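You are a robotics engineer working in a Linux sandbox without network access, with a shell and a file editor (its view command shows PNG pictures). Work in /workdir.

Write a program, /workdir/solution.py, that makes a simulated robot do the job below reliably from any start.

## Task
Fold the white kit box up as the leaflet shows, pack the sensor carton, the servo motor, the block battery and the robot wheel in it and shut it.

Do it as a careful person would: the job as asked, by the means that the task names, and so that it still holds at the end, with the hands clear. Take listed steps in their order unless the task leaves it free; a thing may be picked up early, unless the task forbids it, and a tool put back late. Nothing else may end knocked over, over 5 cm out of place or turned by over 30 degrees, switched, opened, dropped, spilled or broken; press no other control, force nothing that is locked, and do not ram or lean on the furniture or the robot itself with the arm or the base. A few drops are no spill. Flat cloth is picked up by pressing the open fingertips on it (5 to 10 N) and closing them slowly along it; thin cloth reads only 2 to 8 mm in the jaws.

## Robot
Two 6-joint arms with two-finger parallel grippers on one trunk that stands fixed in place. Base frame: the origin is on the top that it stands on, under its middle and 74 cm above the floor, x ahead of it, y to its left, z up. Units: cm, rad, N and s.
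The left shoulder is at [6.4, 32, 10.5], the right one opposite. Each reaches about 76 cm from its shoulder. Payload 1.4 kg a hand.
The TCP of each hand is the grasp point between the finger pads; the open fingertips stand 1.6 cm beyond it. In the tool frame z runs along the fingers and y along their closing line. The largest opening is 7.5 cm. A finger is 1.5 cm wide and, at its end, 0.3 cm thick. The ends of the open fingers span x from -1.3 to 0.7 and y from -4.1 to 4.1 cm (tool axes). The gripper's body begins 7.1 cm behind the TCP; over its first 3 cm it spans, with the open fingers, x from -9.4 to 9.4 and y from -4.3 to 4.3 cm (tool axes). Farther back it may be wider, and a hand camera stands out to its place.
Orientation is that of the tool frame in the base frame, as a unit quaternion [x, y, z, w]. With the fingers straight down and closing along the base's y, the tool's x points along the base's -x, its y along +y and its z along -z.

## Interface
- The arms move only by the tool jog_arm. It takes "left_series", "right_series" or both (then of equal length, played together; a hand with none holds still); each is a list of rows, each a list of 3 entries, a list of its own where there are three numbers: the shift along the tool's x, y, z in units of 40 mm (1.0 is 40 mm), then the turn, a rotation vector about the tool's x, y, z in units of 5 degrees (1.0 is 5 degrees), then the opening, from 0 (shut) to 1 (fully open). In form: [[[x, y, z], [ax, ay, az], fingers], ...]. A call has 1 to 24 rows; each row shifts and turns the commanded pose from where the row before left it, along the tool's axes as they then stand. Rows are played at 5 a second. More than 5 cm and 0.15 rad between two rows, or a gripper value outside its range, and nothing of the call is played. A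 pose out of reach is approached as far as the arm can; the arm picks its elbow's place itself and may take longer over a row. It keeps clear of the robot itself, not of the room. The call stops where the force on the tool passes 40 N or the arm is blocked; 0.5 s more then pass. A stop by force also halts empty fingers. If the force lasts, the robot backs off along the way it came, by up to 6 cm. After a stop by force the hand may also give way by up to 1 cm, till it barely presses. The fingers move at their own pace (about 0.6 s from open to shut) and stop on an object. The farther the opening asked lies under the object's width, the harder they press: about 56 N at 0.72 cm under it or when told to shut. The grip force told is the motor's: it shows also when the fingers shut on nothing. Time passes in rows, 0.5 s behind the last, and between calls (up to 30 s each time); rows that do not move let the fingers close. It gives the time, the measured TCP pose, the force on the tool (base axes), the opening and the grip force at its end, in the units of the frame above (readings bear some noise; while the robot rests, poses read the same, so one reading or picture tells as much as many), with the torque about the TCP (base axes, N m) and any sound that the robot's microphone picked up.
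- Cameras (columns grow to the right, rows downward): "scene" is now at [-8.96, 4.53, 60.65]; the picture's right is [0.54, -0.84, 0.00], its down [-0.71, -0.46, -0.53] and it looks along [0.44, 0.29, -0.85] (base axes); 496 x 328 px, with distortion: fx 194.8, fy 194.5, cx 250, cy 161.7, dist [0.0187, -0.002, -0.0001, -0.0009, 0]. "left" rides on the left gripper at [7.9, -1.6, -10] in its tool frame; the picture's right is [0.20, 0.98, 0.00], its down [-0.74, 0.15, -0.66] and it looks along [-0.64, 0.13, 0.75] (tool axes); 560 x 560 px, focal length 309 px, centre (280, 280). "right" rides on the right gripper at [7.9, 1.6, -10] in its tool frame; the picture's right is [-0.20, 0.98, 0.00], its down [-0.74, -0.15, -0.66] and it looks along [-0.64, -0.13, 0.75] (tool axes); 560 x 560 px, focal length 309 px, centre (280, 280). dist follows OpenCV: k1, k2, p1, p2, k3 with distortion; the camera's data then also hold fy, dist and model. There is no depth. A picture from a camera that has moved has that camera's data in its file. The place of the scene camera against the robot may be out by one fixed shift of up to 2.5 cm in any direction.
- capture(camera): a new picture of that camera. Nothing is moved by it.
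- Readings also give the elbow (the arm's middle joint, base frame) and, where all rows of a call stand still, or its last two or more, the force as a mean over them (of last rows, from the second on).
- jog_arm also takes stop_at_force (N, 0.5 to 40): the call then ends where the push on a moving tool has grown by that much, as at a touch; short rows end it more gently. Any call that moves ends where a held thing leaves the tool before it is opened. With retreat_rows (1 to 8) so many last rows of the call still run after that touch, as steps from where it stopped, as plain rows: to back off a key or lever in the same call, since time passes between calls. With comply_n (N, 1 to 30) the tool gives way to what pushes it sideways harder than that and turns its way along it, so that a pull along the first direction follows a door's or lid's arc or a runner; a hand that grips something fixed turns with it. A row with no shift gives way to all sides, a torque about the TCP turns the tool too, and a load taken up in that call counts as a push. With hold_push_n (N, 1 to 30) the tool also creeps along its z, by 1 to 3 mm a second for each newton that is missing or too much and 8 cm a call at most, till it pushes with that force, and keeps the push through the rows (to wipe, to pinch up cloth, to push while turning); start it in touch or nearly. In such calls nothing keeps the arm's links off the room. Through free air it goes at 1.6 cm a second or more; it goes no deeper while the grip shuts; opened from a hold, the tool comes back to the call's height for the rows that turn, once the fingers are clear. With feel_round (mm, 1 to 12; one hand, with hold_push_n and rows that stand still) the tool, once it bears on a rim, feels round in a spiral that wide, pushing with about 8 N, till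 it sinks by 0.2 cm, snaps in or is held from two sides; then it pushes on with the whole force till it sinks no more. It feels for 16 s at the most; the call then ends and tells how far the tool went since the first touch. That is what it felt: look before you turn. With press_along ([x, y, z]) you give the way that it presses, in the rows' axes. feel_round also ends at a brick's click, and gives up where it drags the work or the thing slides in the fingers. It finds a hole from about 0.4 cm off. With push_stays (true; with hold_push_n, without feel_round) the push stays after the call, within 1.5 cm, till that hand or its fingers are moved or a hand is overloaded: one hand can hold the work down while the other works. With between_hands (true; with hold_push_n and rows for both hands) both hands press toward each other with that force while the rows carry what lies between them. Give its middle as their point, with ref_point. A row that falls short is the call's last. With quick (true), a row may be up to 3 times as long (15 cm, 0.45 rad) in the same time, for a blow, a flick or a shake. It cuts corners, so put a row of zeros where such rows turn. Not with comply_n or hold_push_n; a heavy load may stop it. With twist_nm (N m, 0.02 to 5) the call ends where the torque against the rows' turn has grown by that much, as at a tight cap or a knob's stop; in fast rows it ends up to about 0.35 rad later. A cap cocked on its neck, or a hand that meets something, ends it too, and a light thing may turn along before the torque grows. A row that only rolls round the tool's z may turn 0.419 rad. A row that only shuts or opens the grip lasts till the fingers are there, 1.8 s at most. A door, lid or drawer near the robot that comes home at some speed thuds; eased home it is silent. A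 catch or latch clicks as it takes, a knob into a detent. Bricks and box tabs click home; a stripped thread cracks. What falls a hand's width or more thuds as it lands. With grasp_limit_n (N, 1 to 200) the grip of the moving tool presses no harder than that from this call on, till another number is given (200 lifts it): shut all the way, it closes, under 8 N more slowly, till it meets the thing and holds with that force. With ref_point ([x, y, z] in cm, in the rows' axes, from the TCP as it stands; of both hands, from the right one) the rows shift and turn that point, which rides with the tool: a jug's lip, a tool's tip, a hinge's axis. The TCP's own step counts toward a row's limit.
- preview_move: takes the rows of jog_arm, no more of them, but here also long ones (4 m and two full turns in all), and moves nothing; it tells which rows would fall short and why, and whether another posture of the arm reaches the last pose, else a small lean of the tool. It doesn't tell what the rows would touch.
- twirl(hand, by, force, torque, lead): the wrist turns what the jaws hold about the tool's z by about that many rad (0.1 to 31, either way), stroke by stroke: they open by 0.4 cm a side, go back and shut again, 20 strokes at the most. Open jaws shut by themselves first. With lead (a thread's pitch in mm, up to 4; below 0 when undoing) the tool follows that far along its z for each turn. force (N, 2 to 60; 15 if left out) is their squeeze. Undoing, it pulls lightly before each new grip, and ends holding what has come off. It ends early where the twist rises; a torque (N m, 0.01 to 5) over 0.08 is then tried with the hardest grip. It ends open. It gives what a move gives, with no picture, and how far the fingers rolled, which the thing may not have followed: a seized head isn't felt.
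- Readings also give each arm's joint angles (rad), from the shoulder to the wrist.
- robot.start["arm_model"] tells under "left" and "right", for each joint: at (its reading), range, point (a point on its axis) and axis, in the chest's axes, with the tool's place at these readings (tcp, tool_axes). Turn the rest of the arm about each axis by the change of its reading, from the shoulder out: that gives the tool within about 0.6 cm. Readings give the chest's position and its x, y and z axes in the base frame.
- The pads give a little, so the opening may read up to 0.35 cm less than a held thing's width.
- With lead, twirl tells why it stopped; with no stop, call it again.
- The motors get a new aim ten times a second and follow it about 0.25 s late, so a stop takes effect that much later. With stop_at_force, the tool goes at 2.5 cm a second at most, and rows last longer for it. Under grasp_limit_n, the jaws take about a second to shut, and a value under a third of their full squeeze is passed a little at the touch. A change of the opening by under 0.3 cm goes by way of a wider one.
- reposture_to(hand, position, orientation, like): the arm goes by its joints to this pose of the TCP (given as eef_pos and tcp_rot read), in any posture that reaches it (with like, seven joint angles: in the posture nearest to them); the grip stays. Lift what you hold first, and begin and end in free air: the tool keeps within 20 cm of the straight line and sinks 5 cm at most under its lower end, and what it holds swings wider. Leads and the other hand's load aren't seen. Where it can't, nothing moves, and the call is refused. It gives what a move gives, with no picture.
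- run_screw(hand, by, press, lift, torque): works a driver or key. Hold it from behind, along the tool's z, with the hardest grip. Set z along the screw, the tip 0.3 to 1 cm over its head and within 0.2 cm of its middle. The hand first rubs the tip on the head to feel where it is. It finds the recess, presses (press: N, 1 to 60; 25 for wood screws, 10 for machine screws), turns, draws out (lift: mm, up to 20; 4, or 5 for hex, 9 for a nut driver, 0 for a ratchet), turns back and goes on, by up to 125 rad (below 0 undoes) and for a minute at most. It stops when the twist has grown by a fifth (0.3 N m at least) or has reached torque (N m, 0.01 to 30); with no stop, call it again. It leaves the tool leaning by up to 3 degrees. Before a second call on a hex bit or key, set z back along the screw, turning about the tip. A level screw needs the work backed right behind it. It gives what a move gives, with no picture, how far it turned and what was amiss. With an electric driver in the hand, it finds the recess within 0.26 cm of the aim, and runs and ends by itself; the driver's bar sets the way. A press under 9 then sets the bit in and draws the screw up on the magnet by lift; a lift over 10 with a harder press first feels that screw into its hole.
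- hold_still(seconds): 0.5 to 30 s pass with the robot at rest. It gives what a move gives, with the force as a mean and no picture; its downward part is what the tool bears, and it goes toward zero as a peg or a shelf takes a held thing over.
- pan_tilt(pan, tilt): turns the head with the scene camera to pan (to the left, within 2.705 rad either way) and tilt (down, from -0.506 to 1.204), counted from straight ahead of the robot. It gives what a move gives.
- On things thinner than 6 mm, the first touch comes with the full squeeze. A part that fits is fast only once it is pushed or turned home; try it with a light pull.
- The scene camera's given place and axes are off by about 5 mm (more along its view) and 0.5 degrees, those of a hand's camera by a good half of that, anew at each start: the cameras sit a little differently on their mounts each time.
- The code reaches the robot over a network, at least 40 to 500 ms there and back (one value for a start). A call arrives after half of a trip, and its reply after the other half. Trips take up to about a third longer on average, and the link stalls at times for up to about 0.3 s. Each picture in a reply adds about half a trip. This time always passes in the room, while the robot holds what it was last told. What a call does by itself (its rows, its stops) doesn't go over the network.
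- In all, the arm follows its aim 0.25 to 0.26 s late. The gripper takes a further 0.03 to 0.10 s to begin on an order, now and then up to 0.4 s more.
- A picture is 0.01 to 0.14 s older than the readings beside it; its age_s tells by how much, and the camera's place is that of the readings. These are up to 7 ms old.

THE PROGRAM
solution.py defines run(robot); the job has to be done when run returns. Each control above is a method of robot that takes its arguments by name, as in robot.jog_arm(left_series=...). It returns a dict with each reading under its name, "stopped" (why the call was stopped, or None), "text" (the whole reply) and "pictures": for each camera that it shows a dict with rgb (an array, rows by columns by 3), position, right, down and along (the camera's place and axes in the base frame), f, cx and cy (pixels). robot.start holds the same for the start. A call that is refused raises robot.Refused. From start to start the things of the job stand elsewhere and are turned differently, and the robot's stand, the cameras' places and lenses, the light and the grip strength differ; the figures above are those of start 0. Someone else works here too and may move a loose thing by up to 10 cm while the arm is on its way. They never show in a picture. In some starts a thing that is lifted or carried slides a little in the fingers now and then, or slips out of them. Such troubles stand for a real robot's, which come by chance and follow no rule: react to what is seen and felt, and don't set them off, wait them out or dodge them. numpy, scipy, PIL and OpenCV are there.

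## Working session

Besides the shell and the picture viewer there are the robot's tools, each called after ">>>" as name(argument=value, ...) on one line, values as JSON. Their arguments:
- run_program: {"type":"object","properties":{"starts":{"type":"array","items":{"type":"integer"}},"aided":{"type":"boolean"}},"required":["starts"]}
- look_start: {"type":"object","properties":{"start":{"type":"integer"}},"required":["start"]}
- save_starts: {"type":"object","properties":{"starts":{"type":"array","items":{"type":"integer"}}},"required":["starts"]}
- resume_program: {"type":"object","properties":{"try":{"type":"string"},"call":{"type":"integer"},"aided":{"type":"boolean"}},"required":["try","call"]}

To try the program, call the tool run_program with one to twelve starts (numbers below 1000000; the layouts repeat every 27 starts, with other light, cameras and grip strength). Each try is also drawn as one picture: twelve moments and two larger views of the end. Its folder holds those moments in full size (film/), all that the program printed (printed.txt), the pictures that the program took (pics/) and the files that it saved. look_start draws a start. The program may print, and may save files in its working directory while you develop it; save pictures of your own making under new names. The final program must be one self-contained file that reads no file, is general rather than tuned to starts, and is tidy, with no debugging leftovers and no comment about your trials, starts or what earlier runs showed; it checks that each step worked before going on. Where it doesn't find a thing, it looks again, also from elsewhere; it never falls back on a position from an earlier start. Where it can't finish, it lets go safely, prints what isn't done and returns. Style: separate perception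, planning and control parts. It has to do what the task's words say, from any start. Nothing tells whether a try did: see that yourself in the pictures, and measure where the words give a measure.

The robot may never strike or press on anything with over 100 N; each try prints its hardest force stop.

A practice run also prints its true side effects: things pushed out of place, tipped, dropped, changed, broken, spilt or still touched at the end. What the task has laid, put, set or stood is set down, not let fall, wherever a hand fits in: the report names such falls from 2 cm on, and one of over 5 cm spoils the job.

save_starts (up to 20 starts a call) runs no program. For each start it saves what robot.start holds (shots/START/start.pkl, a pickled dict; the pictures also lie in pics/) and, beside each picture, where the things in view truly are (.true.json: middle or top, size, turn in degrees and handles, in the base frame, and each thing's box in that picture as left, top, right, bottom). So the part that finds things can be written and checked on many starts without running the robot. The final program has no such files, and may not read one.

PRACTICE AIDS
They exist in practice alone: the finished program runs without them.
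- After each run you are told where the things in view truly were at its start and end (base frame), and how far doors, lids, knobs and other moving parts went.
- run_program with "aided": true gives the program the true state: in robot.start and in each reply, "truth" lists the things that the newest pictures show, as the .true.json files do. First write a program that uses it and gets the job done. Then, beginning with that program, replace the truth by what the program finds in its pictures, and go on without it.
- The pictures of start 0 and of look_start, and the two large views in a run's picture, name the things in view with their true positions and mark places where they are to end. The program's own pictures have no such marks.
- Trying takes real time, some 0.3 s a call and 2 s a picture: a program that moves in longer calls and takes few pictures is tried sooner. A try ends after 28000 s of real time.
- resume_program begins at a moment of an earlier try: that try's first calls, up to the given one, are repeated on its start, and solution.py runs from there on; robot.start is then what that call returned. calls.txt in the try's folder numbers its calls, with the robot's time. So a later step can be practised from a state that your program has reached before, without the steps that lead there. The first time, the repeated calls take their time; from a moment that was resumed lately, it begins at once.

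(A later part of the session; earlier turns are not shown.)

```bash
cd /workdir; cp -r src /tmp/src_ctx9a; python3 - <<'EOF'
import re
def sub(path, old, new, count=1):
    s = open(path).read(); assert old in s, (path, old[:60]); open(path, 'w').write(s.replace(old, new, count))
def cut(path, start, end, new):
    s = open(path).read(); a = s.index(start); b = s.index(end, a) if end else len(s); open(path, 'w').write(s[:a] + new + s[b:])

sub('src/a_geometry.py', '''def fingertip(finger, opening):''', '''def within_limits(hand, q):
    """Joint angles inside their ranges that keep the fingertips where these angles have them."""
    low, high = JOINT_MIN + 0.02, JOINT_MAX - 0.02
    if ((q >= low) & (q <= high)).all():
        return q
    p, R = forward(hand, q)
    target = p + R @ fingertip(0, 0)
    for _ in range(6):
        q = np.clip(q, low, high)
        p, R = forward(hand, q)
        J = jacobian(hand, q, target)[:3] * ((q > low) & (q < high))
        q = q + J.T @ np.linalg.solve(J @ J.T + 4 * np.eye(3), target - p - R @ fingertip(0, 0))
    return np.clip(q, low, high)


def fingertip(finger, opening):''')
sub('src/a_geometry.py', "LID_PARTS = 'back wall', 'lid', 'flap', ('wing', 1), ('wing', -1)", """FRONT_EARS, BACK_EARS = ((('front ear', 1), ('front ear', -1)), (('back ear', 1), ('back ear', -1)))
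LID_EDGES = ('wing', 1), ('wing', -1), 'flap'
LID_PARTS = 'back wall', 'lid', *LID_EDGES

# The parts to pack: their length, width and height, and their place in the box. The wheel is round.
PARTS = {'servo motor': ((5.4, 4.1, 2.0), (-2.8, -3.3)), 'robot wheel': ((4.8, 4.8, 1.8), (-2.5, 3.3)),
         'sensor carton': ((5.4, 3.6, 1.8), (2.1, -3.3)), 'block battery': ((4.6, 2.6, 1.7), (2.4, 3.3))}""")

p = 'src/d_control.py'
sub(p, "q = self.estimate.joints_for(hand, stop.tcp, stop.axes)", "q = within_limits(hand, self.estimate.joints_for(hand, stop.tcp, stop.axes))")
sub(p, "aims.append((q + self.lead[hand] + load / JOINT_STIFFNESS, stop.opening))", "aims.append((q + self.lead[hand] + load / JOINT_STIFFNESS, stop.opening))")
sub(p, "step = {hand: path[min(i, len(path) - 1)] for hand, path in aims.items()}", "step = {hand: path[min(i, len(path) - 1)] for hand, path in aims.items()}\n            step = {hand: (within_limits(hand, q), opening) for hand, (q, opening) in step.items()}")
sub(p, "            self.sounds += [str(value) for key, value in self.reading.items() if 'sound' in key]\n", "            self.clicks += str(self.reading.get('heard')).count('click')\n")
sub(p, "self.reading, self.sounds = robot, estimate, robot.start, []", "self.reading, self.clicks = robot, estimate, robot.start, 0")
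sub(p, "        self.grip_limit = {hand: 200 for hand in HANDS}\n", "")
sub(p, "        self.reading = self.robot.hold_still(seconds=seconds)\n", "        self.reading = self.robot.hold_still(seconds=seconds)\n        self.clicks += str(self.reading.get('heard')).count('click')\n")

p = 'src/c_shapes.py'
cut(p, 'class Task:', '# Panels with a free edge', '''class Task:
    """One piece of work on the box: the options for the working hand, each with a cost, and the path of each.

    `outcome` has the angles that hinges are expected to be left at, with their spreads.
    """

    hold_on, hold_force, options, backed, least_worth, touching, hands = (), 20, (), (), -0.6, BLADE_BALLS, HANDS

    def __init__(self, angles, name):
        self.name, self.outcome = name, {}
        self.angles = self.still = dict(angles)
        self.states, self.near, self.facing = [self.angles], np.zeros(3), np.zeros(3)

    def legs(self, *option):
        raise NotImplementedError

    @property
    def after(self):
        return {**self.angles, **{name: angle for name, (angle, _) in self.outcome.items()}}

    @functools.cached_property
    def paths(self):
        return [(cost, option, [stop for leg in self.legs(*option) for stop in leg[:-1:3] + leg[-1:]]) for cost, option in self.options]


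''')
sub(p, '''    PRESS, PUSH, SPAN = 25, 5, 6.9
    touching, least_worth = 0, 0

    def __init__(self, angles, name):
        super().__init__(angles)
''', '''    FIRST_PRESS, PRESS, PUSH, SPAN = 17, 23, 5, 6.9
    touching, least_worth = 0, 0

    @staticmethod
    def due(angles, name):
        return angles[name] + (angles['wall top'] + angles['front wall'] if name == 'inner wall' else 0) < 12

    def __init__(self, angles, name):
        super().__init__(angles, name)
''')
sub(p, "        self.start, self.end = sum(angles[hinge] for hinge in self.hinges), 32 + 11 * len(self.hinges)\n",
"""        self.start, self.end = max(sum(angles[hinge] for hinge in self.hinges), 0), 46 if name in WALLS else 55
        self.outcome = {hinge: (0.4 * self.end / len(self.hinges), 9) for hinge in self.hinges}
""")
sub(p, "pinned, gripping = stop(seated, FULL_OPENING, self.PRESS, 0.15), stop(seated, spans[0], self.PRESS, 0.15, True)",
 "pinned = stop(seated, FULL_OPENING, self.FIRST_PRESS, 0.15)\n        gripping = [stop(seated, spans[0], press, 0.15, True) for press in np.linspace(self.FIRST_PRESS, self.PRESS, 3)]")
sub(p, "+ braced, [gripping],\n                [stop(tilt, span, self.PRESS, 0, True)", "+ braced, gripping[:1],\n                gripping[1:] + [stop(tilt, span, self.PRESS, 0, True)")
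cut(p, 'class Overbend(Task):', 'class EarFold', '''class Overbend(Task):
    """Takes a panel that is off the table far past upright, so that it springs back to about upright."""

    @staticmethod
    def due(angles, name):
        return angles[name] < (65 if name in WALLS else 94 if name == 'flap' else 86)

    def __init__(self, angles, name):
        super().__init__(angles, name)
        self.end, rest, self.hold_on = (142, 84, ('bottom',)) if name in WALLS else (172, 102, ('lid',))
        self.outcome = {name: (rest, 12)}
        crease, self.out, self.length = LEAVES[name]
        self.width = np.ptp(PANELS[name].outline @ np.cross(self.out, Z)[:2])
        self.near, self.rim = np.array([*crease, 0]), crease + self.length * self.out[:2]
        self.states = [{**angles, name: angle} for angle in np.linspace(angles[name], self.end, 5)]
        scoop = np.interp(angles[name], (12, 45), (38, 15))
        self.options = [(abs(out - scoop) / 40 + abs(across) / 80 + (blades % 180 > 0) / 10, (blades, out, across))
                        for blades in range(0, 181, 45) for out in (10, 22, 36) for across in (-30, -15, 0, 15, 30)]

    def legs(self, blades, out, across):
        def at(angle, **how):
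            beside, lean = np.cross(self.out, Z), np.interp(angle, (50, 130), (out, min(out, 15)))
            axes = hanging(turn(Z, np.radians(blades)) @ beside, lean * self.out + across * beside)
            return push_on(self.name, {**self.angles, self.name: angle}, self.rim, -self.out, 1.3, axes, **how)

        start, torque = self.angles[self.name], CREASE * self.width
        arc = [at(a, force=torque * min(1, 0.3 + (a - start) / ELASTIC) / np.interp(a, (15, 70, 100), (0.6 * self.length, self.length, self.length - 0.9)))
               for a in np.linspace(start, self.end, int((self.end - start) / 8) + 2)]
        back = [at(a, force=torque * share / self.length) for a, share in np.linspace((self.end, 0.7), (85, 0), 6)[1:]]
        touch, clear = at(start), at(70, gap=0.8)
        ready = touch.shifted(2.2 * self.out)
        return [[from_above(ready.shifted(self.out), 7), ready], between(ready, touch, 0.7) + arc[:1] * 2 + arc, back + [clear, from_above(clear, 7)]]


''')
sub(p, '''    def __init__(self, angles, name, end=162):
        super().__init__(angles)
        self.name, self.end, self.mirror = name, end, np.array([1 if name[0] == 'front ear' else -1, name[1], 0])
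        self.states = [{**angles, name: angle} for angle in np.linspace(angles[name], end, 6)]
''', '''    hold_force, end = 14, 162

    @staticmethod
    def due(angles, name):
        return angles[name] < 68

    def __init__(self, angles, name):
        super().__init__(angles, name)
        self.mirror, side = np.array([1 if name in FRONT_EARS else -1, name[1], 0]), ('side', name[1])
        self.outcome = {name: (84, 12), side: (angles[side], 6)}
        self.states = [{**angles, name: angle} for angle in np.linspace(angles[name], self.end, 6)]
''')
sub(p, '''    def __init__(self, angles):
        super().__init__(angles)
        self.states, self.near = [self.raised(wall)''', '''    @staticmethod
    def due(angles, name):
        return min(angles[hinge] for hinge in FRONT_PARTS) < 65

    def __init__(self, angles, name):
        super().__init__(angles, name)
        self.outcome = dict.fromkeys(FRONT_PARTS, (90, 3))
        self.states, self.near = [self.raised(wall)''')
sub(p, "super().__init__({**angles, **dict.fromkeys(FRONT_PARTS, 90)})", "super().__init__({**angles, **dict.fromkeys(FRONT_PARTS, 90)}, 'wall top')")
sub(p, '''    def __init__(self, angles):
        super().__init__(angles)
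        self.near = np.array([-3, 0, 0])
''', '''    @staticmethod
    def due(angles, name):
        return angles['back wall'] < 11

    def __init__(self, angles, name):
        super().__init__(angles, name)
        self.near, self.outcome = np.array([-3, 0, 0]), {'back wall': (20, 8), 'lid': (1, 5)}
''')
sub(p, '''    def __init__(self, angles, end=106):
        super().__init__(angles)
        self.start,''', '''    @staticmethod
    def due(angles, name):
        return angles['back wall'] < 33

    def __init__(self, angles, name, end=106):
        super().__init__(angles, name)
        self.outcome = {'back wall': (45, 10), 'lid': (3, 8)}
        self.start,''')
sub(p, '''    def __init__(self, angles):
        super().__init__(angles, 180)
''', '''    @staticmethod
    def due(angles, name):
        return angles['back wall'] + angles['lid'] < 174

    def __init__(self, angles, name):
        super().__init__(angles, name, 180)
        self.outcome = {'back wall': (90, 3), 'lid': (88, 8)}
''')
sub(p, '''        super().__init__(angles)
        self.poses, self.still = poses, {}''', '''        super().__init__(angles, 'box')
        self.poses, self.still = poses, {}''')
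open(p, 'a').write('''

class Square(Slide):
    """Sets a side upright by shutting the fingers on it."""

    @staticmethod
    def due(angles, name):
        return abs(angles[name] - 90) > 7

    def __init__(self, angles, name):
        super().__init__({**angles, name: 90}, np.zeros((1, 3)), [name])
        self.name, self.outcome = name, {name: (87, 4)}


class Part:
    """A part to pack, as last seen: the middle of its underside and its axes, length first, in the base frame."""

    def __init__(self, name, place, yaw):
        self.name, self.place, self.axes = name, np.array(place, float), turn(Z, yaw)
        self.size, self.slot = (np.array(values) for values in PARTS[name])
        self.round = self.size[0] == self.size[1]

    def grip(self, yaw, lean):
        """The stop that takes it, in its own frame; the fingers stand just clear of it."""
        width = self.size[0] if yaw % 180 else self.size[1]
        return Stop(0.45 * Z, hanging(level(yaw), lean * level(yaw)), min(width + 2.4, FULL_OPENING))

    def corners(self):
        return self.place + (self.size * list(itertools.product((-0.5, 0.5), (-0.5, 0.5), (0, 1)))) @ self.axes.T


class Pack(Task):
    """Sets a part down at its place in the box, with its length across the box."""

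    HEIGHT, touching, least_worth = 7.6, 0, -1.0

    def __init__(self, angles, part, hand, grips):
        super().__init__(angles, part.name)
        self.part, self.hands = part, (hand,)
        turns = range(0, 360, 30) if part.round else (90, 270)
        self.options = [(cost + 0.3 * abs(level(yaw + by)[1]), (yaw, lean, by)) for cost, (yaw, lean) in grips for by in turns]

    def legs(self, yaw, lean, by):
        grip = self.part.grip(yaw, lean)
        free = grip.seen_from(np.array([*self.part.slot, CARD]), turn(Z, np.radians(by))).but(opening=grip.opening - 1.5)
        down = free.but(opening=free.opening - 2.4)
        return [[from_above(down, self.HEIGHT), down.shifted(1.2 * Z)], through([down.shifted(1.2 * Z), down, down.but(force=-3 * Z)], 0.4),
                [down, free, free, free, from_above(free, self.HEIGHT)]]


# The folds before packing, stage by stage. The panels of one stage may be taken in any order.
STAGES = ((WALLS, (EdgeLift, Overbend)), (('inner wall',), (EdgeLift,)), (FRONT_EARS + BACK_EARS, (EarFold,)), (WALLS, (Square,)),
          (('front wall',), (FrontRoll,)), (LID_EDGES, (EdgeLift, Overbend)), (('back wall',), (LidLift, LidSwing)))


def agenda(angles, stages, first):
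    """The tasks that are left of these stages, beginning with the panel `first`."""
    for names, kinds in stages:
        for name, kind in itertools.product(sorted(names, key=lambda name: name != first), kinds):
            if kind.due(angles, name):
                task = kind(angles, name)
                angles = task.after
                yield task
''')
sub('src/c_zplanner.py', "def choose(self, task, hands=HANDS):", "def choose(self, task):")
sub('src/c_zplanner.py', "ways = self.ways(task, hands)", "ways = self.ways(task)")
sub('src/c_zplanner.py', "def ways(self, task, hands):", "def ways(self, task):")
sub('src/c_zplanner.py', "        for hand in hands:\n", "        for hand in task.hands:\n")
sub('src/c_zplanner.py', "        paths = task.paths\n", "        paths = task.paths\n        if not paths:\n            return []\n")
sub('src/c_zplanner.py', "    def outlooks(self", '''    def grips(self, hand, part, others):
        """The ways in which a hand can take a part up from among others, each with a cost."""
        found, solids, panels = [], [Solid(other.corners()) for other in others], raised_panels([self.estimate.angles])
        for option in itertools.product(range(0, 360, 30 if part.round else 90), (0, -15, 15, -30, 30)):
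            grip = part.grip(*option).seen_from(part.place, part.axes)
            q = self.estimate.joints_for(hand, grip.tcp + np.outer((0, 3, Pack.HEIGHT), Z), np.array([grip.axes] * 3))
            centres, radii = arm_balls(hand, q, grip.opening)
            reach = 10 * min(inverse(hand, grip.tcp + Pack.HEIGHT * Z, grip.axes)[1], np.minimum(q - JOINT_MIN, JOINT_MAX - q).min())
            room = min(self.room.fixed_clearance(centres[:, BLADE_BALLS:], radii[BLADE_BALLS:]).min(), body_clearance(hand, centres, radii).min(),
                       self.room.box_clearance(centres, radii, panels).min())
            gap = min([(solid.distance(centres) - radii).min() for solid in solids] + [1])
            if min(reach, room) > self.LEAST:
                found.append((abs(option[1]) / 40 + max(1 - reach, 0) + 1.5 * max(0.5 - gap, 0), option))
        return found

    def outlooks(self''')

p = 'src/e_job.py'
sub(p, '''    def go_to(self, hand, q, opening):
        self.let_go(hand)
        for _ in range(2):
            way = self.room.route(hand, self.arms.goal[hand], q, max(opening, self.arms.width(hand)), self.balls(OTHER[hand]))
''', '''    def go_to(self, hand, q, opening):
        self.let_go(hand)
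        width, margin = (FULL_OPENING, 3) if hand in self.carrying else (max(opening, self.arms.width(hand)), 2)
        for _ in range(2):
            way = self.room.route(hand, self.arms.goal[hand], q, width, self.balls(OTHER[hand]), margin)
''')
sub(p, "        self.holding = {}\n", "        self.holding, self.carrying, self.parts = {}, {}, {}\n")
sub(p, "self.go_to(hand, self.estimate.joints_for(hand, stop.tcp, stop.axes), stop.opening)", "self.go_to(hand, within_limits(hand, self.estimate.joints_for(hand, stop.tcp, stop.axes)), stop.opening)")
sub(p, "    def begin(self, task):", '''    def withdraw(self):
        """Gets both hands off the card after a move has gone wrong."""
        for hand in sorted(HANDS, key=lambda hand: hand in self.holding):
            self.holding.pop(hand, None)
            for _ in range(3):
                now, width = self.here(hand), self.arms.width(hand)
                free = now.but(opening=min(width + 2.5, FULL_OPENING) if width > 0.15 and hand not in self.carrying else now.opening)
                try:
                    if now.place[2] < 9:
                        self.follow(hand, [now.but(opening=free.opening)] * 3 + between(free, from_above(free, 9)), 200)
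                    break
                except Blocked:
                    continue
        self.estimate.box_may_have_moved(0.6, 0.04)

    def begin(self, task):''')
cut(p, "    def square(self, name):", "    def make_room", "")
cut(p, "    # --- folding ---", None, '''    # --- folding ---

    def lift_edge(self, task):
        hand, (down, touch, lift, leave) = self.begin(task)
        self.follow(hand, down)
        self.follow(hand, touch, 10)
        self.note('touch', hand)
        self.follow(hand, lift, 20)
        self.note('lifted', hand)
        self.end(hand, leave, task.outcome)

    def bend(self, task, seconds=0):
        """Follows a task's arc, and keeps the card bent for a while so that it springs back less."""
        hand, (arc, leave) = self.begin(task)
        self.follow(hand, arc)
        self.note('bent', hand)
        if seconds:
            self.arms.wait(seconds)
            self.note('held', hand)
        self.end(hand, leave, task.outcome)

    def square(self, task):
        hand, (grip, _, leave) = self.begin(task)
        self.follow(hand, grip * 3, 40)
        self.note('gripped', hand)
        self.end(hand, leave, task.outcome)

    def roll_front(self, task):
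        hand, (arc, shut) = self.begin(task)
        (blades, v, _, across), clicks = self.choice[2], self.arms.clicks
        self.follow(hand, arc)
        self.note('bent', hand)
        self.follow(hand, shut * 2, 200)
        self.note('shut', hand)
        pinch = shut[0]
        for _ in range(3):
            if self.arms.clicks > clicks or not 0.6 < self.arms.width(hand) < 1.6:
                break
            pinch = self.latch_front(hand, pinch, FrontLatch(self.angles, hand, blades, v, across))
        latched = self.arms.clicks > clicks
        free = pinch.but(opening=3.0 if latched else FULL_OPENING)
        self.end(hand, [free] * 3 + between(free, from_above(free, 8), 2),
                 task.outcome if latched else {'front wall': (55, 15), 'wall top': (30, 15), 'inner wall': (65, 15)})

    def latch_front(self, hand, pinch, task):
        """Presses the wall top down with the other hand; the pinch is eased meanwhile, so that the inner wall can sink."""
        other, clicks = OTHER[hand], self.arms.clicks
        self.let_go(other)
        self.park(other)
        choice = self.planner.choose(task)[1]
        if choice is None:
            return pinch
        better, (hover, above, last, press) = task.pinch(*choice[1]), way_into(choice[2])
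        if not np.allclose(better.axes, pinch.axes):
            self.follow(hand, [pinch.but(opening=2.0)] * 2 + between(pinch.but(opening=2.0), better.but(opening=2.0), 0.7))
            self.follow(hand, [better] * 3)
        self.holding[hand], eased = better, better.but(opening=self.arms.width(hand) + 0.4)
        self.fly(other, hover)
        self.glide(other, [above])
        self.arms.settle(other)
        self.follow(other, [last])
        self.note('top', other)
        for force in (12, 22, 28):
            press = press.but(force=-force * (Z + 0.2 * X))
            self.follow(other, between(last, press))
            last = press
            if force > 20:
                rocked = better.but(axes=turn(Y, -0.2) @ better.axes)
                self.follow(hand, [eased] * 3 + [better] * 3)
                self.note('eased', hand)
                if force > 25 and self.arms.clicks < clicks + 2:
                    self.follow(hand, between(better, rocked, 1, 0.04) + [rocked.but(opening=eased.opening)] * 2 + [eased] * 2 + [better] * 3)
                    self.note('rocked', hand)
        self.holding = {other: press}
        self.park(other)
        return better

    def lift_lid(self, task):
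        hand, (grip, lift, leave) = self.begin(task)
        self.follow(hand, grip, 15)
        self.follow(hand, lift)
        self.note('bent', hand)
        self.end(hand, leave, task.outcome)

    def shut_lid(self, task):
        hand, (arc, lower, press, leave) = self.begin(task)
        self.follow(hand, arc)
        self.note('bent', hand)
        self.park(OTHER[hand])
        self.note('alone', hand)
        self.follow(hand, lower)
        self.note('lowered', hand)
        self.follow(hand, press)
        self.note('pressed', hand)
        self.end(hand, leave, task.outcome)

    def perform(self, task):
        actions = {EdgeLift: self.lift_edge, Overbend: functools.partial(self.bend, seconds=14), EarFold: self.bend, Square: self.square,
                   FrontRoll: self.roll_front, LidLift: self.lift_lid, LidSwing: functools.partial(self.bend, seconds=5), LidShut: self.shut_lid}
        actions[type(task)](task)

    def attempt(self, action, *arguments):
        """Does an action; where an arm is stopped on the way, it frees the hands and looks at the box anew."""
        try:
            action(*arguments)
        except Blocked as trouble:
            self.note('BLOCKED ' + str(trouble)[:80])
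            self.withdraw()
            self.survey(self.choice[1])

    def fold_stage(self, stages):
        """Does the first of these stages; the later ones count where the box has to be moved."""
        (names, kinds), tries = stages[0], collections.Counter()
        while names_due := [name for name in names if any(kind.due(self.angles, name) for kind in kinds)]:
            plans = [list(itertools.islice(agenda(self.angles, stages, name), 4)) for name in names_due]
            tasks = next((plan for plan in plans if self.planner.worth_at(self.estimate.x[36:], plan[:1])), None)
            name = (tasks or plans[0])[0].name
            tries[name] += 1
            if tries[name] > 4 + 2 * len(kinds):
                raise Failed(f'the {name} does not stay folded')
            self.note(f'== {type(tasks[0]).__name__ if tasks else "move"} {name}')
            if tasks:
                self.attempt(self.perform, tasks[0])
            else:
                self.attempt(self.make_room, plans[0])

    # --- packing ---

    def pack(self, name):
        self.let_go('left')
        self.let_go('right')
        part = self.parts[name]
        others = [other for other in self.parts.values() if other is not part]
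        tasks = [Pack(self.angles, part, hand, self.planner.grips(hand, part, others)) for hand in HANDS]
        task = max(tasks, key=lambda task: (self.planner.choose(task)[0], len(task.options)))
        if self.planner.choose(task)[1] is None:
            return self.make_room([task])
        self.choice = worth, hand, option = self.planner.choose(task)[0], *self.planner.choose(task)[1][:2]
        self.park(OTHER[hand])
        grip = self.at_part(part, option)
        self.fly(hand, from_above(grip, 9))
        part = self.parts[name] = self.see_part(hand, part)
        grip = self.at_part(part, option)
        self.glide(hand, [from_above(grip, 5), grip.shifted(2.2 * Z)])
        self.arms.settle(hand)
        self.glide(hand, [grip], 0.7)
        self.note('ready', hand)
        shut = grip.but(opening=grip.opening - 3.9)
        self.follow(hand, [shut] * 3, 25)
        self.note('taken', hand)
        if abs(self.arms.width(hand) - (grip.opening - 2.5)) > 0.5:
            raise Blocked(f'the {name} is not between the fingers')
        self.carrying[hand] = part
        self.glide(hand, [from_above(shut, Pack.HEIGHT)])
        approach, down, leave = task.legs(*option)
        self.fly(hand, approach[0])
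        self.look(hand)
        self.glide(hand, approach)
        self.arms.settle(hand)
        self.follow(hand, down)
        self.note('down', hand)
        del self.carrying[hand]
        self.follow(hand, leave[:-1] + between(*leave[-2:], 1.5), 200)
        del self.parts[name]

    def at_part(self, part, option):
        heading = self.estimate.heading
        return part.grip(*option[:2]).seen_from((part.place - self.estimate.origin) @ heading, heading.T @ part.axes)
''')
sub('src/a_geometry.py', "import copy\n", "import collections\nimport copy\n")
p = 'src/c_shapes.py'
sub(p, "def __init__(self, angles, blades, v, across):", "def __init__(self, angles, hand, blades, v, across):")
sub(p, "self.still, self.near = {}, HALF_LENGTH * X", "self.still, self.near, self.hands = {}, HALF_LENGTH * X, (hand,)")
sub('dev/harness.py', "'sound' in key", "'heard' in key")
EOF
cat mim/go.py | head -40; cat mk.sh last.sh; python3 - <<'EOF'
import json
d=json.load(open('/workdir/shots/6/pics/000_scene.true.json')) if 0 else None
import glob
f=sorted(glob.glob('/workdir/shots/6/pics/*.true.json'))
for t in json.load(open([x for x in f if 'scene' in x][0])):
    if 'white kit' not in t['name']: print(t)
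EOF
```

```text
# usage: go.py exp/file.py [python kwargs for Sim]
import os; os.environ["OMP_NUM_THREADS"]=os.environ["OPENBLAS_NUM_THREADS"]="1"
import sys,glob,traceback; sys.path[:0]=['/workdir/mim','/workdir/tools']
from sim import Sim; from mont import mont
src=''.join(open(f).read() for f in sorted(glob.glob('/workdir/src/[a-e]_*.py'))+['/workdir/dev/harness.py']+sys.argv[1].split(','))
open('/tmp/mimsrc.py','w').write(src); exec(compile(src,'/tmp/mimsrc.py','exec'))
for kw in sys.argv[2:] or ['']:
    kw=eval('dict(%s)'%kw); ARG=kw.pop('arg',None); sim=Sim(**{**globals().get('SIM',{}),**kw}); d=Dev(Rec(sim),sim); print('---',kw,ARG)
    try: main(d)
    except Exception: traceback.print_exc(limit=-2)
if d.ims: mont(d.ims,'/workdir/view/a.png',4,labels=['']*99)
#!/bin/bash
cat src/[a-e]_*.py dev/harness.py "$@" > solution.py; python3 -m py_compile solution.py
#!/bin/bash
n=$(ls -d runs/* | tail -1 | cut -c6-8); date +%T
for d in runs/${n}_*; do echo $d; grep -v '^\.\.\.\.' $d/printed.txt | grep -v "${G:-^  look . True}" | tail -${T:-60} | cut -c1-${W:-190}; doneTraceback (most recent call last):
  File "<stdin>", line 6, in <module>
TypeError: string indices must be integers, not 'str'
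```

```bash
cd /workdir; python3 - <<'EOF'
import json,glob
f=sorted(glob.glob('/workdir/shots/6/pics/*.true.json'))
d=json.load(open([x for x in f if 'scene' in x][0])); print(d.keys())
for t in d[[k for k in d if isinstance(d[k],list)][0]]:
    if 'white kit' not in t['name']: print(t)
EOF
cat >> dev/harness.py <<'EOF'

def _truth_part(d, name):
    for _, _, r in d.robot.log[::-1]:
        for t in r.get('truth', []):
            if t['name'] == name: return Part(name, [*t['centre'][:2], 0.4 if t['centre'][2] - t['size'][2] / 2 > .2 else 0], np.radians(t['yaw'] + (0 if t['size'][0] >= t['size'][1] else 90)))
def _see_part(d, hand, part):
    if d.sim: return part
    d.robot.capture(camera=hand); return _truth_part(d, part.name)
Dev.see_part = _see_part
EOF
cat > exp/f1.py <<'EOF'
SIM=dict(box=(25.6,-11.7,101),angles={})
def main(d):
    import os; start=int(os.getcwd().split('start')[-1]) if not d.sim else 0
    if not d.sim:
        d.parts={n:_truth_part(d,n) for n in PARTS}; d.room.table_edges=np.array([[-1,0,47. if start%27==6 else 41.]])
    for h in HANDS: d.park(h)
    if not d.sim:
        for h in HANDS: d.calibrate(h,5); d.park(h)
    d.mark('cal')
    S=list(STAGES)
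    if start>=400: S=[S[5]]+S[:5]+S[5:]
    if d.sim: S=[S[i] for i in ARG]
    try:
        for i in range(len(S)): d.fold_stage(S[i:]); d.mark('stage%d'%i)
        for n in list(d.parts):
            for _ in range(4):
                if n in d.parts: print('== pack',n); d.attempt(d.pack,n)
        d.mark('packed')
        if not d.sim or 6 in ARG: d.fold_stage([(('lid',),(LidShut,))]); d.mark('shut')
        for h in HANDS: d.park(h)
        d.arms.wait(20); d.survey('left'); d.note('end')
    except Exception as e:
        import traceback; print('STOP',repr(e)[:150],[(f.name,f.lineno) for f in traceback.extract_tb(e.__traceback__)][-4:]); d.mark('fail')
EOF
time python3 mim/go.py exp/f1.py "arg=[5]" 2>&1 | tail -50
```

```text
dict_keys(['time_s', 'things'])
{'name': 'sensor carton', 'centre': [29.9, 18.9, 1.3], 'size': [5.4, 3.6, 1.8], 'yaw': -109.0, 'tilt': 0, 'foot_top_z': [0.4, 2.2], 'box': [209, 133, 230, 151]}
{'name': 'servo motor', 'centre': [21.8, 22.3, 1.4], 'size': [5.4, 4.1, 2.0], 'yaw': -118.0, 'tilt': 0, 'foot_top_z': [0.4, 2.4], 'box': [192, 154, 210, 171]}
{'name': 'block battery', 'centre': [25.2, 30.4, 1.3], 'size': [4.6, 2.6, 1.7], 'yaw': -107.0, 'tilt': 0, 'foot_top_z': [0.4, 2.1], 'box': [172, 141, 189, 155]}
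{'name': 'robot wheel', 'centre': [33.1, 27.1, 1.3], 'size': [4.8, 4.8, 1.8], 'yaw': -113.0, 'tilt': 0, 'foot_top_z': [0.4, 2.2], 'box': [191, 124, 206, 137]}
{'name': 'kit tray', 'centre': [27.5, 24.6, 0.6], 'size': [20.0, 19.0, 1.2], 'yaw': -113.0, 'tilt': 0, 'foot_top_z': [0.0, 1.2], 'box': [158, 114, 241, 184]}
--- {} [5]
== move ('wing', 1) t3 
goal [34. 16. 60.] 4.2 3 t3 
STOP Failed('the hands do not reach it') [('attempt', 1856), ('make_room', 1747), ('slide', 1720), ('begin', 1690)]
real	0m13.751s
user	0m11.559s
sys	0m0.757s
```

```bash
cd /workdir; sed -i "s/^    if start>=400.*$//" exp/f1.py; python3 - <<'EOF'
s=open('/workdir/exp/f1.py').read()
s=s.replace("angles={})","angles={'right side':88,'left side':88,'right front ear':90,'left front ear':90,'right back ear':88,'left back ear':88,'front wall':90,'wall top':90,'inner wall':90},catch=True)")
s=s.replace("    for h in HANDS: d.park(h)\n    if not d.sim:","    elif 9 in ARG: ARG.remove(9); d.parts={n:Part(n,[*p,0.4],np.radians(y)) for n,p,y in (('sensor carton',(29.9,18.9),-109),('servo motor',(21.8,22.3),-118),('block battery',(25.2,30.4),-107),('robot wheel',(33.1,27.1),-113))}\n    for h in HANDS: d.park(h)\n    if not d.sim:")
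open('/workdir/exp/f1.py','w').write(s)
EOF
time python3 mim/go.py exp/f1.py "arg=[5,6,9]" 2>&1 | cut -c1-170 | tail -70
```

```text
--- {} [5, 6, 9]
== move ('wing', 1) t3 FW=90 WT=90 IW=90 S+=91 fe+=90 be+=88 S-=91 fe-=90 be-=88
goal [ 20.   -18.   250.02] 4.1 2 t3 
ready   t9 [1.1 r FW 1 15] 
gripped t10 [ 6.3 -0.9  2.4] F[ 1. -1. -2.] w0.96 
slid    t21 [ 1.5  0.8 13.9] F[ 0. -0.  3.] w-0.12 
== EdgeLift ('wing', 1) t21 
ready   t26 [1.5 r -1 0 0] 
touch   t29 [-18.9   8.4   0.2] F[ -0.  -4. -17.] w6.68 [-18.9   5.    0.3] [-18.9  11.7   0. ] g10 
lifted  t34 [-19.1   7.8   1.5] F[ -1.  -5. -18.] w4.85 [-19.1   5.6   0.4] [-19.1   9.9   2.7] g8  box [ 0.1 -0.3  0. ] [0. 0. 1.]
left    t38 [-14.    8.2  11.2] F[ 0. -0. -1.] w-0.12 
== EdgeLift ('wing', 1) t38 
ready   t42 [1.5 r -1 0 0] 
touch   t46 [-18.9   8.4   0.2] F[ -1.  -4. -17.] w6.57 [-18.9   5.1   0.3] [-18.9  11.7   0. ] g10 
lifted  t50 [-19.    7.8   1.5] F[ -1.  -5. -18.] w4.82 [-19.    5.6   0.4] [-19.    9.9   2.7] g8 W+=2 box [ 0.1 -0.3  0. ] [0. 0. 1.]
left    t54 [-17.5  10.6  11.5] F[ 0. -1.  1.] w-0.12 
== EdgeLift ('wing', 1) t54 
ready   t58 [1.5 r -1 0 0] 
touch   t61 [-18.9   8.4   0.2] F[ -0.  -4. -17.] w6.62 [-18.9   5.1   0.3] [-18.9  11.7   0. ] g10 
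lifted  t66 [-19.1   7.8   1.5] F[ -1.  -5. -18.] w4.79 [-19.1   5.7   0.4] [-19.1   9.9   2.7] g8 W+=3 box [ 0.1 -0.3  0. ] [0. 0. 2.]
left    t69 [-11.9   9.1  14.5] F[ 0. -0. -1.] w-0.12 
== EdgeLift ('wing', 1) t69 
ready   t72 [1.5 r -1 0 0] 
touch   t76 [-18.9   8.4   0.2] F[ -0.  -4. -17.] w6.65 [-18.9   5.    0.3] [-18.9  11.7   0. ] g10 
lifted  t80 [-19.1   7.8   1.5] F[ -1.  -5. -18.] w4.84 [-19.1   5.6   0.4] [-19.1  10.    2.5] g8  box [ 0.1 -0.3  0. ] [0. 0. 1.]
left    t85 [-17.4   8.7  10.7] F[ 0. -0. -1.] w-0.12 
== EdgeLift ('wing', 1) t85 
ready   t89 [1.5 r -1 0 0] 
touch   t92 [-18.9   8.4   0.2] F[ -1.  -4. -17.] w6.60 [-18.9   5.1   0.3] [-18.9  11.7   0. ] g10 
lifted  t97 [-19.1   7.9   1.5] F[ -1.  -5. -18.] w4.81 [-19.1   5.8   0.4] [-19.1  10.1   2.5] g8 W+=5 box [ 0.1 -0.3  0. ] [0. 0. 1.]
left    t102 [-13.8   8.8   9.7] F[ 0. -0. -1.] w-0.12 
== EdgeLift ('wing', 1) t102 
ready   t112 [1.5 l 1 0 0] 
touch   t116 [-18.8   8.4   0.2] F[  1.  -4. -16.] w6.27 [-18.8  11.6   0. ] [-18.8   5.3   0.3] g10 
lifted  t120 [-18.6   7.9   1.4] F[  0.  -5. -18.] w4.86 [-18.6  10.1   2.4] [-18.6   5.7   0.4] g7  box [ 0.2 -0.5  0. ] [0. 0. 0.]
left    t124 [-20.7   6.4  13.7] F[ 0. -0. -0.] w-0.12 
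== EdgeLift ('wing', 1) t124 
ready   t128 [1.5 l 1 0 0] 
touch   t132 [-18.8   8.5   0.2] F[  1.  -4. -16.] w6.40 [-18.8  11.7   0. ] [-18.8   5.3   0.3] g10 
lifted  t136 [-18.6   7.9   1.4] F[  0.  -5. -18.] w4.85 [-18.6  10.1   2.4] [-18.6   5.7   0.4] g7  box [ 0.2 -0.5  0. ] [0. 0. 1.]
left    t140 [-15.3   5.4  10.7] F[ 0. -1. -0.] w-0.12 
STOP Failed("the ('wing', 1) does not stay folded") [('main', 2060), ('fold_stage', 1871)]
real	0m46.660s
user	0m44.931s
sys	0m0.715s
```

```bash
cd /workdir; sed -i "s/'inner wall':90},catch/'inner wall':90,'right lid wing':22,'left lid wing':22,'lid flap':22},catch/" exp/f1.py; time python3 mim/go.py exp/f1.py "arg=[5,6,9]" 2>&1 | cut -c1-150 | grep -v '^gripped\|^slid\|^held'| tail -62
```

```text
--- {} [5, 6, 9]
== move ('wing', 1) t3 FW=90 WT=90 IW=90 FL=22 S+=91 fe+=90 be+=88 W+=22 S-=91 fe-=90 be-=88 W-=22
goal [ 18.   -14.   240.02] 4.2 2 t3 
ready   t8 [0.6 l S+ 1 -30] 
== Overbend ('wing', 1) t21 
ready   t32 [2.2 r 180 22 15] hold [-17.5   0. ] lean 30 
bent    t38 [-19.1   8.    0.2] F[-2. -6. -8.] w-0.12 W+=92
left    t45 [-5.2 14.  13.7] F[0. 0. 1.] w-0.12 W+=52
== Overbend ('wing', 1) t45 
ready   t57 [2.3 r 180 10 15] hold [-17.5  -4.5] lean 15 
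bent    t62 [-18.9   8.    0.4] F[-2. -6. -8.] w-0.12 W+=96
left    t70 [-9.5  9.5 10. ] F[1. 1. 2.] w-0.12 W+=54
== Overbend ('wing', 1) t70 
ready   t75 [2.3 r 180 10 15] hold [-17.5  -4.5] lean 15 
bent    t80 [-18.9   8.    0.4] F[-2. -6. -8.] w-0.12 W+=96
left    t87 [-13.1  14.1  10.1] F[1. 0. 1.] w-0.12 W+=54
== Overbend ('wing', 1) t87 
ready   t92 [2.3 r 180 10 15] hold [-17.5  -4.5] lean 15 
bent    t98 [-18.9   8.    0.4] F[-2. -6. -8.] w-0.12 W+=96
left    t104 [-6.   8.7  9.9] F[0. 0. 1.] w-0.12 W+=54
== Overbend ('wing', 1) t104 
ready   t109 [2.3 r 180 10 15] hold [-17.5  -4.5] lean 15 
bent    t114 [-18.9   8.    0.4] F[-2. -6. -8.] w-0.12 W+=96
left    t121 [-12.7  10.7  12.7] F[1. 1. 1.] w-0.12 W+=54
== Overbend ('wing', 1) t121 
ready   t127 [2.3 r 180 10 15] hold [-17.5  -4.5] lean 15 
bent    t132 [-18.9   8.    0.4] F[-2. -6. -8.] w-0.12 W+=96
left    t137 [-6.3  9.1 15.4] F[ 0. -1.  0.] w-0.12 W+=54
== Overbend ('wing', 1) t137 
ready   t141 [2.3 r 180 10 15] hold [-17.5  -4.5] lean 15 
bent    t146 [-18.9   8.    0.4] F[-2. -6. -8.] w-0.12 W+=96
left    t154 [-14.6  10.6  10.7] F[ 0. -0. -2.] w-0.12 W+=54
STOP Failed("the ('wing', 1) does not stay folded") [('main', 2060), ('fold_stage', 1871)]
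real	1m6.031s
user	1m4.729s
sys	0m0.744s
```

```bash
cd /workdir; cat > tools/ed.py <<'EOF'
def sub(path, old, new, count=1):
    s = open(path).read(); assert old in s, (path, old[:60]); open(path, 'w').write(s.replace(old, new, count))
def cut(path, start, end, new):
    s = open(path).read(); a = s.index(start); b = s.index(end, a) if end else len(s); open(path, 'w').write(s[:a] + new + s[b:])
EOF
python3 - <<'EOF'
import sys; sys.path.insert(0,'tools')
from ed import *
p='src/c_shapes.py'
sub(p,"self.rim, -self.out, 1.3, axes, **how)","self.rim, -self.out, np.interp(angle, (50, 90), (1.3, 1.1)), axes, **how)")
sub(p,"""        return [[from_above(ready.shifted(self.out), 7), ready], between(ready, touch, 0.7) + arc[:1] * 2 + arc, back""",
"""        upright, past = (int((angle - start) / (self.end - start) * len(arc)) + 1 for angle in (max(start, 95), 128))
        return [[from_above(ready.shifted(self.out), 7), ready], between(ready, touch, 0.7) + arc[:1] * 2 + arc[:upright],
                arc[upright:past], arc[past:], back""")
p='src/e_job.py'
sub(p,"    def go_to(self, hand, q, opening):",'''    def catch_up(self, hand, stop, extra):
        """Adds to an extra force till the hand has got to a stop against the card and the friction of its joints."""
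        for _ in range(3):
            p, R = self.arms.pose(hand)
            lag = stop.place - (p + R @ stop.point - self.estimate.origin) @ self.estimate.heading
            if np.linalg.norm(lag) < 0.45:
                break
            extra = np.clip(extra + lag * [1.5, 1.5, 3], -6, 6)
            self.follow(hand, [stop.but(force=stop.force + extra)] * 2)
        return extra

    def go_to(self, hand, q, opening):''')
sub(p,"""        hand, (arc, leave) = self.begin(task)
        self.follow(hand, arc)
        self.note('bent', hand)
        if seconds:""","""        hand, (*arcs, leave) = self.begin(task)
        extra = np.zeros(3)
        for arc in arcs:
            self.follow(hand, [stop.but(force=stop.force + extra) for stop in arc])
            self.note('bent', hand)
            if arc is not arcs[-1]:
                extra = self.catch_up(hand, arc[-1], extra) * [1, 1, 0.5]
        if seconds:""")
sub(p,"        self.play({hand: self.aims_for" if 0 else "def bend(self, task, seconds=0):","def bend(self, task, seconds=0):")
EOF
time python3 mim/go.py exp/f1.py "arg=[5,6,9]" 2>&1 | cut -c1-150 | grep -v '^gripped\|^slid\|^held'| tail -62
```

```text
left    t47 [-6.9  7.4 12.2] F[ 1.  1. -0.] w-0.12 W+=95
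== Overbend ('wing', -1) t47 
ready   t64 [2.0 l 180 10 0] hold [-13.5   0. ] lean 42 
bent    t68 [-19.7  -8.    3. ] F[ 0.  6. -2.] w-0.12 W-=88
bent    t69 [-19.2  -5.4   2.5] F[ 0.  4. -6.] w-0.12 W-=135
bent    t73 [-20.2  -7.8   0. ] F[ -2.   2. -11.] w-0.12 W-=97 box [ 0.1  0.1 -0. ] [-0. -0. -1.]
left    t78 [-23.7  -5.2  15.4] F[ 1. -0.  1.] w-0.12 W-=70
== Overbend ('wing', -1) t78 
ready   t81 [2.4 l 180 10 0] hold [-13.5   0. ] lean 42 
bent    t83 [-19.   -6.5   3.4] F[-0.  4. -2.] w-0.12 W-=113
bent    t87 [-20.1  -7.7   1.5] F[-0.  2. -2.] w-0.12 W-=92
bent    t91 [-19.   -4.5   1.1] F[-0.  2. -9.] w-0.12 W-=163 box [ 0.1  0.1 -0. ] [-0. -0. -2.]
left    t96 [-21.2  -8.7  11.9] F[ 1. -0.  2.] w-0.12 W-=98
== Overbend flap t96 
ready   t112 [2.3 l 0 36 0] hold [-13.5   0. ] lean 30  box [ 0.2 -0.  -0. ] [ 0. -0. -0.]
bent    t115 [-24.3  -1.    2.4] F[8. 1. 1.] w-0.13 FL=74 box [ 0.3 -0.  -0. ] [ 0. -0. -0.]
bent    t120 [-20.7  -0.5   2.7] F[ 6.  2. -5.] w-0.12 FL=137 box [ 0.5 -0.1 -0. ] [ 0. -0. -1.]
bent    t124 [-22.5  -1.6   0.3] F[ -0.  -0. -11.] w-0.12 FL=65 box [ 0.8 -0.1  0. ] [-0. -0. -1.]
left    t129 [-18.3  -5.6  19.3] F[ 2.  1. -1.] w-0.12 
== Overbend flap t129 
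ready   t133 [2.4 l 0 10 0] hold [-13.5   0. ] lean 30  box [ 0.2 -0.  -0. ] [-0. -0. -0.]
bent    t136 [-22.   -0.7   3.3] F[ 5. -0. -3.] w-0.12 FL=116 box [ 0.3 -0.  -0. ] [ 0. -0. -0.]
bent    t139 [-23.5  -0.3   1.2] F[ 4. -0. -4.] w-0.12 FL=90 box [ 0.5 -0.   0. ] [-0. -0. -0.]
bent    t144 [-20.4  -0.7   1.5] F[  2.  -1. -12.] w-0.12 FL=154 box [0.9 0.  0. ] [-0. -0.  0.]
left    t150 [-20.8 -11.1  14.4] F[ 1. -0. -2.] w-0.12 FL=93
== Overbend flap t150 
ready   t156 [2.5 l 0 10 0] hold [-13.5   0. ] lean 30  box [ 0.2 -0.  -0. ] [ 0. -0. -0.]
bent    t158 [-23.3  -0.4   2.9] F[ 1.  0. -1.] w-0.12 FL=97 box [ 0.3 -0.  -0. ] [ 0. -0. -0.]
bent    t161 [-21.1  -0.6   2.4] F[ 3. -0. -5.] w-0.12 FL=135 W+=93 box [ 0.6 -0.   0. ] [-0. -0. -0.]
bent    t165 [-23.2  -1.3   0. ] F[  0.  -1. -10.] w-0.12 FL=95 box [ 0.8 -0.1  0. ] [-0. -0. -0.]
left    t169 [-26.2  -6.1  14.9] F[ 0. -0.  1.] w-0.12 FL=93
== Overbend flap t169 
ready   t173 [2.5 l 0 10 0] hold [-13.5   0. ] lean 30 
bent    t175 [-23.5  -0.5   2.9] F[ 2.  0. -1.] w-0.12 FL=97
bent    t176 [-21.3  -0.5   2.2] F[ 5.  0. -4.] w-0.12 FL=141
bent    t181 [-23.8  -1.1   0. ] F[ 2. -1. -9.] w-0.12 FL=98
left    t188 [-22.6 -10.1  11.8] F[ 1. -0. -0.] w-0.12 FL=93
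== Overbend flap t188 
ready   t194 [2.5 l 0 10 0] hold [-13.5   0. ] lean 30 
bent    t196 [-23.7  -0.6   2.9] F[ 3.  0. -1.] w-0.12 FL=96
bent    t197 [-21.2  -0.5   2.2] F[ 5.  0. -4.] w-0.12 FL=143
bent    t202 [-24.  -1.   0.] F[ 2. -1. -9.] w-0.12 FL=98
left    t206 [-25.6  -7.8  15.5] F[-0.  0. -0.] w-0.12 FL=93
== Overbend flap t206 
ready   t210 [2.5 l 0 10 0] hold [-13.5   0. ] lean 30 
bent    t212 [-23.7  -0.6   2.9] F[ 3.  0. -1.] w-0.12 FL=96
bent    t214 [-21.2  -0.5   2.2] F[ 5.  0. -4.] w-0.12 FL=143
bent    t218 [-24.  -1.   0.] F[ 2. -1. -9.] w-0.12 FL=98
left    t225 [-18.7 -10.3  12.7] F[-0.  1. -1.] w-0.12 FL=93
== Overbend flap t225 
ready   t231 [2.5 l 0 10 0] hold [-13.5   0. ] lean 30 W-=96
bent    t233 [-23.7  -0.6   2.9] F[ 3.  0. -1.] w-0.12 FL=96
bent    t234 [-21.2  -0.5   2.2] F[ 5.  0. -4.] w-0.12 FL=143
bent    t239 [-24.  -1.   0.] F[ 2. -1. -9.] w-0.12 FL=98
left    t244 [-21.2  -9.   15. ] F[ 0.  1. -1.] w-0.12 FL=93
== Overbend flap t244 
ready   t249 [2.5 l 0 10 0] hold [-13.5   0. ] lean 30 
bent    t251 [-23.7  -0.6   2.9] F[ 2.  0. -1.] w-0.12 FL=95
bent    t252 [-21.5  -0.5   2.2] F[ 5.  0. -4.] w-0.12 FL=141
bent    t257 [-23.9  -0.9   0. ] F[ 3. -1. -9.] w-0.12 FL=98
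left    t264 [-20.4 -10.6  15.2] F[-0.  1. -1.] w-0.12 FL=93
STOP Failed('the flap does not stay folded') [('main', 2077), ('fold_stage', 1888)]
real	1m52.915s
user	1m51.953s
sys	0m0.626s
```

```bash
cd /workdir; grep -h -A12 '== over W\|== over FL' runs/03[68]*/printed.txt | grep -B4 'W.=1[3-7]\|FL=1[3-7]' | cut -c1-130 | head -30; grep -h '^bent\|^held' runs/038*/printed.txt | grep 'S.=1' | cut -c1-100 | head -8; grep -n 'def crease\|yield\|plastic\|damage' mim/sim.py | head
```

```text
== over W+
ready   t699 [2.4 l 0 28 -15] hold [-13.5   0. ] lean 15  box [30.7, -21.6, 0.2] 30.0 t0
step    t701 [-19.3  10.7   1.9] F[ 0. -7.  0.] w0.01 W+=42
step    t704 [-18.8   6.6   2.7] F[ 1. -5. -1.] w0.01 W+=122
step    t706 [-18.9   5.1   0.6] F[ 2. -2. -7.] w0.01 W+=172
bent    t90 [0.4 5.3 2.7] F[ 1. -3. -5.] w0.00 S+=137 fe+=-4 be+=-4 box [25.8, -12.2, 0.2] 101.0 t0
bent    t160 [-0.7 -5.7  2.6] F[ -0.   7. -10.] w0.00 S-=136 fe-=-3 be-=-3
held    t176 [-0.7 -5.6  2.5] F[-0.  6. -9.] w0.00 S-=139 fe-=-8 be-=-8 box [25.8, -12.1, 0.2] 101.0
bent    t99 [0.3 5.4 2.8] F[ 1. -4. -6.] w0.02 S+=136 fe+=-3 be+=-3
bent    t174 [-0.7 -5.6  2.6] F[ -0.   7. -10.] w0.01 S-=137 fe-=-5 be-=-5
held    t191 [-0.7 -5.5  2.5] F[-0.  6. -8.] w0.01 S-=140 fe-=-10 be-=-10
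bent    t90 [1.  5.2 2.6] F[-0. -2. -3.] w0.00 S+=139 fe+=-7 be+=-7
bent    t182 [ 0.1 -5.8  2.2] F[-1.  6. -8.] w0.00 S-=138 fe-=-6 be-=-6 box [25.8, -12.7, 0.1] 101.0
81:    def crease(s):
```

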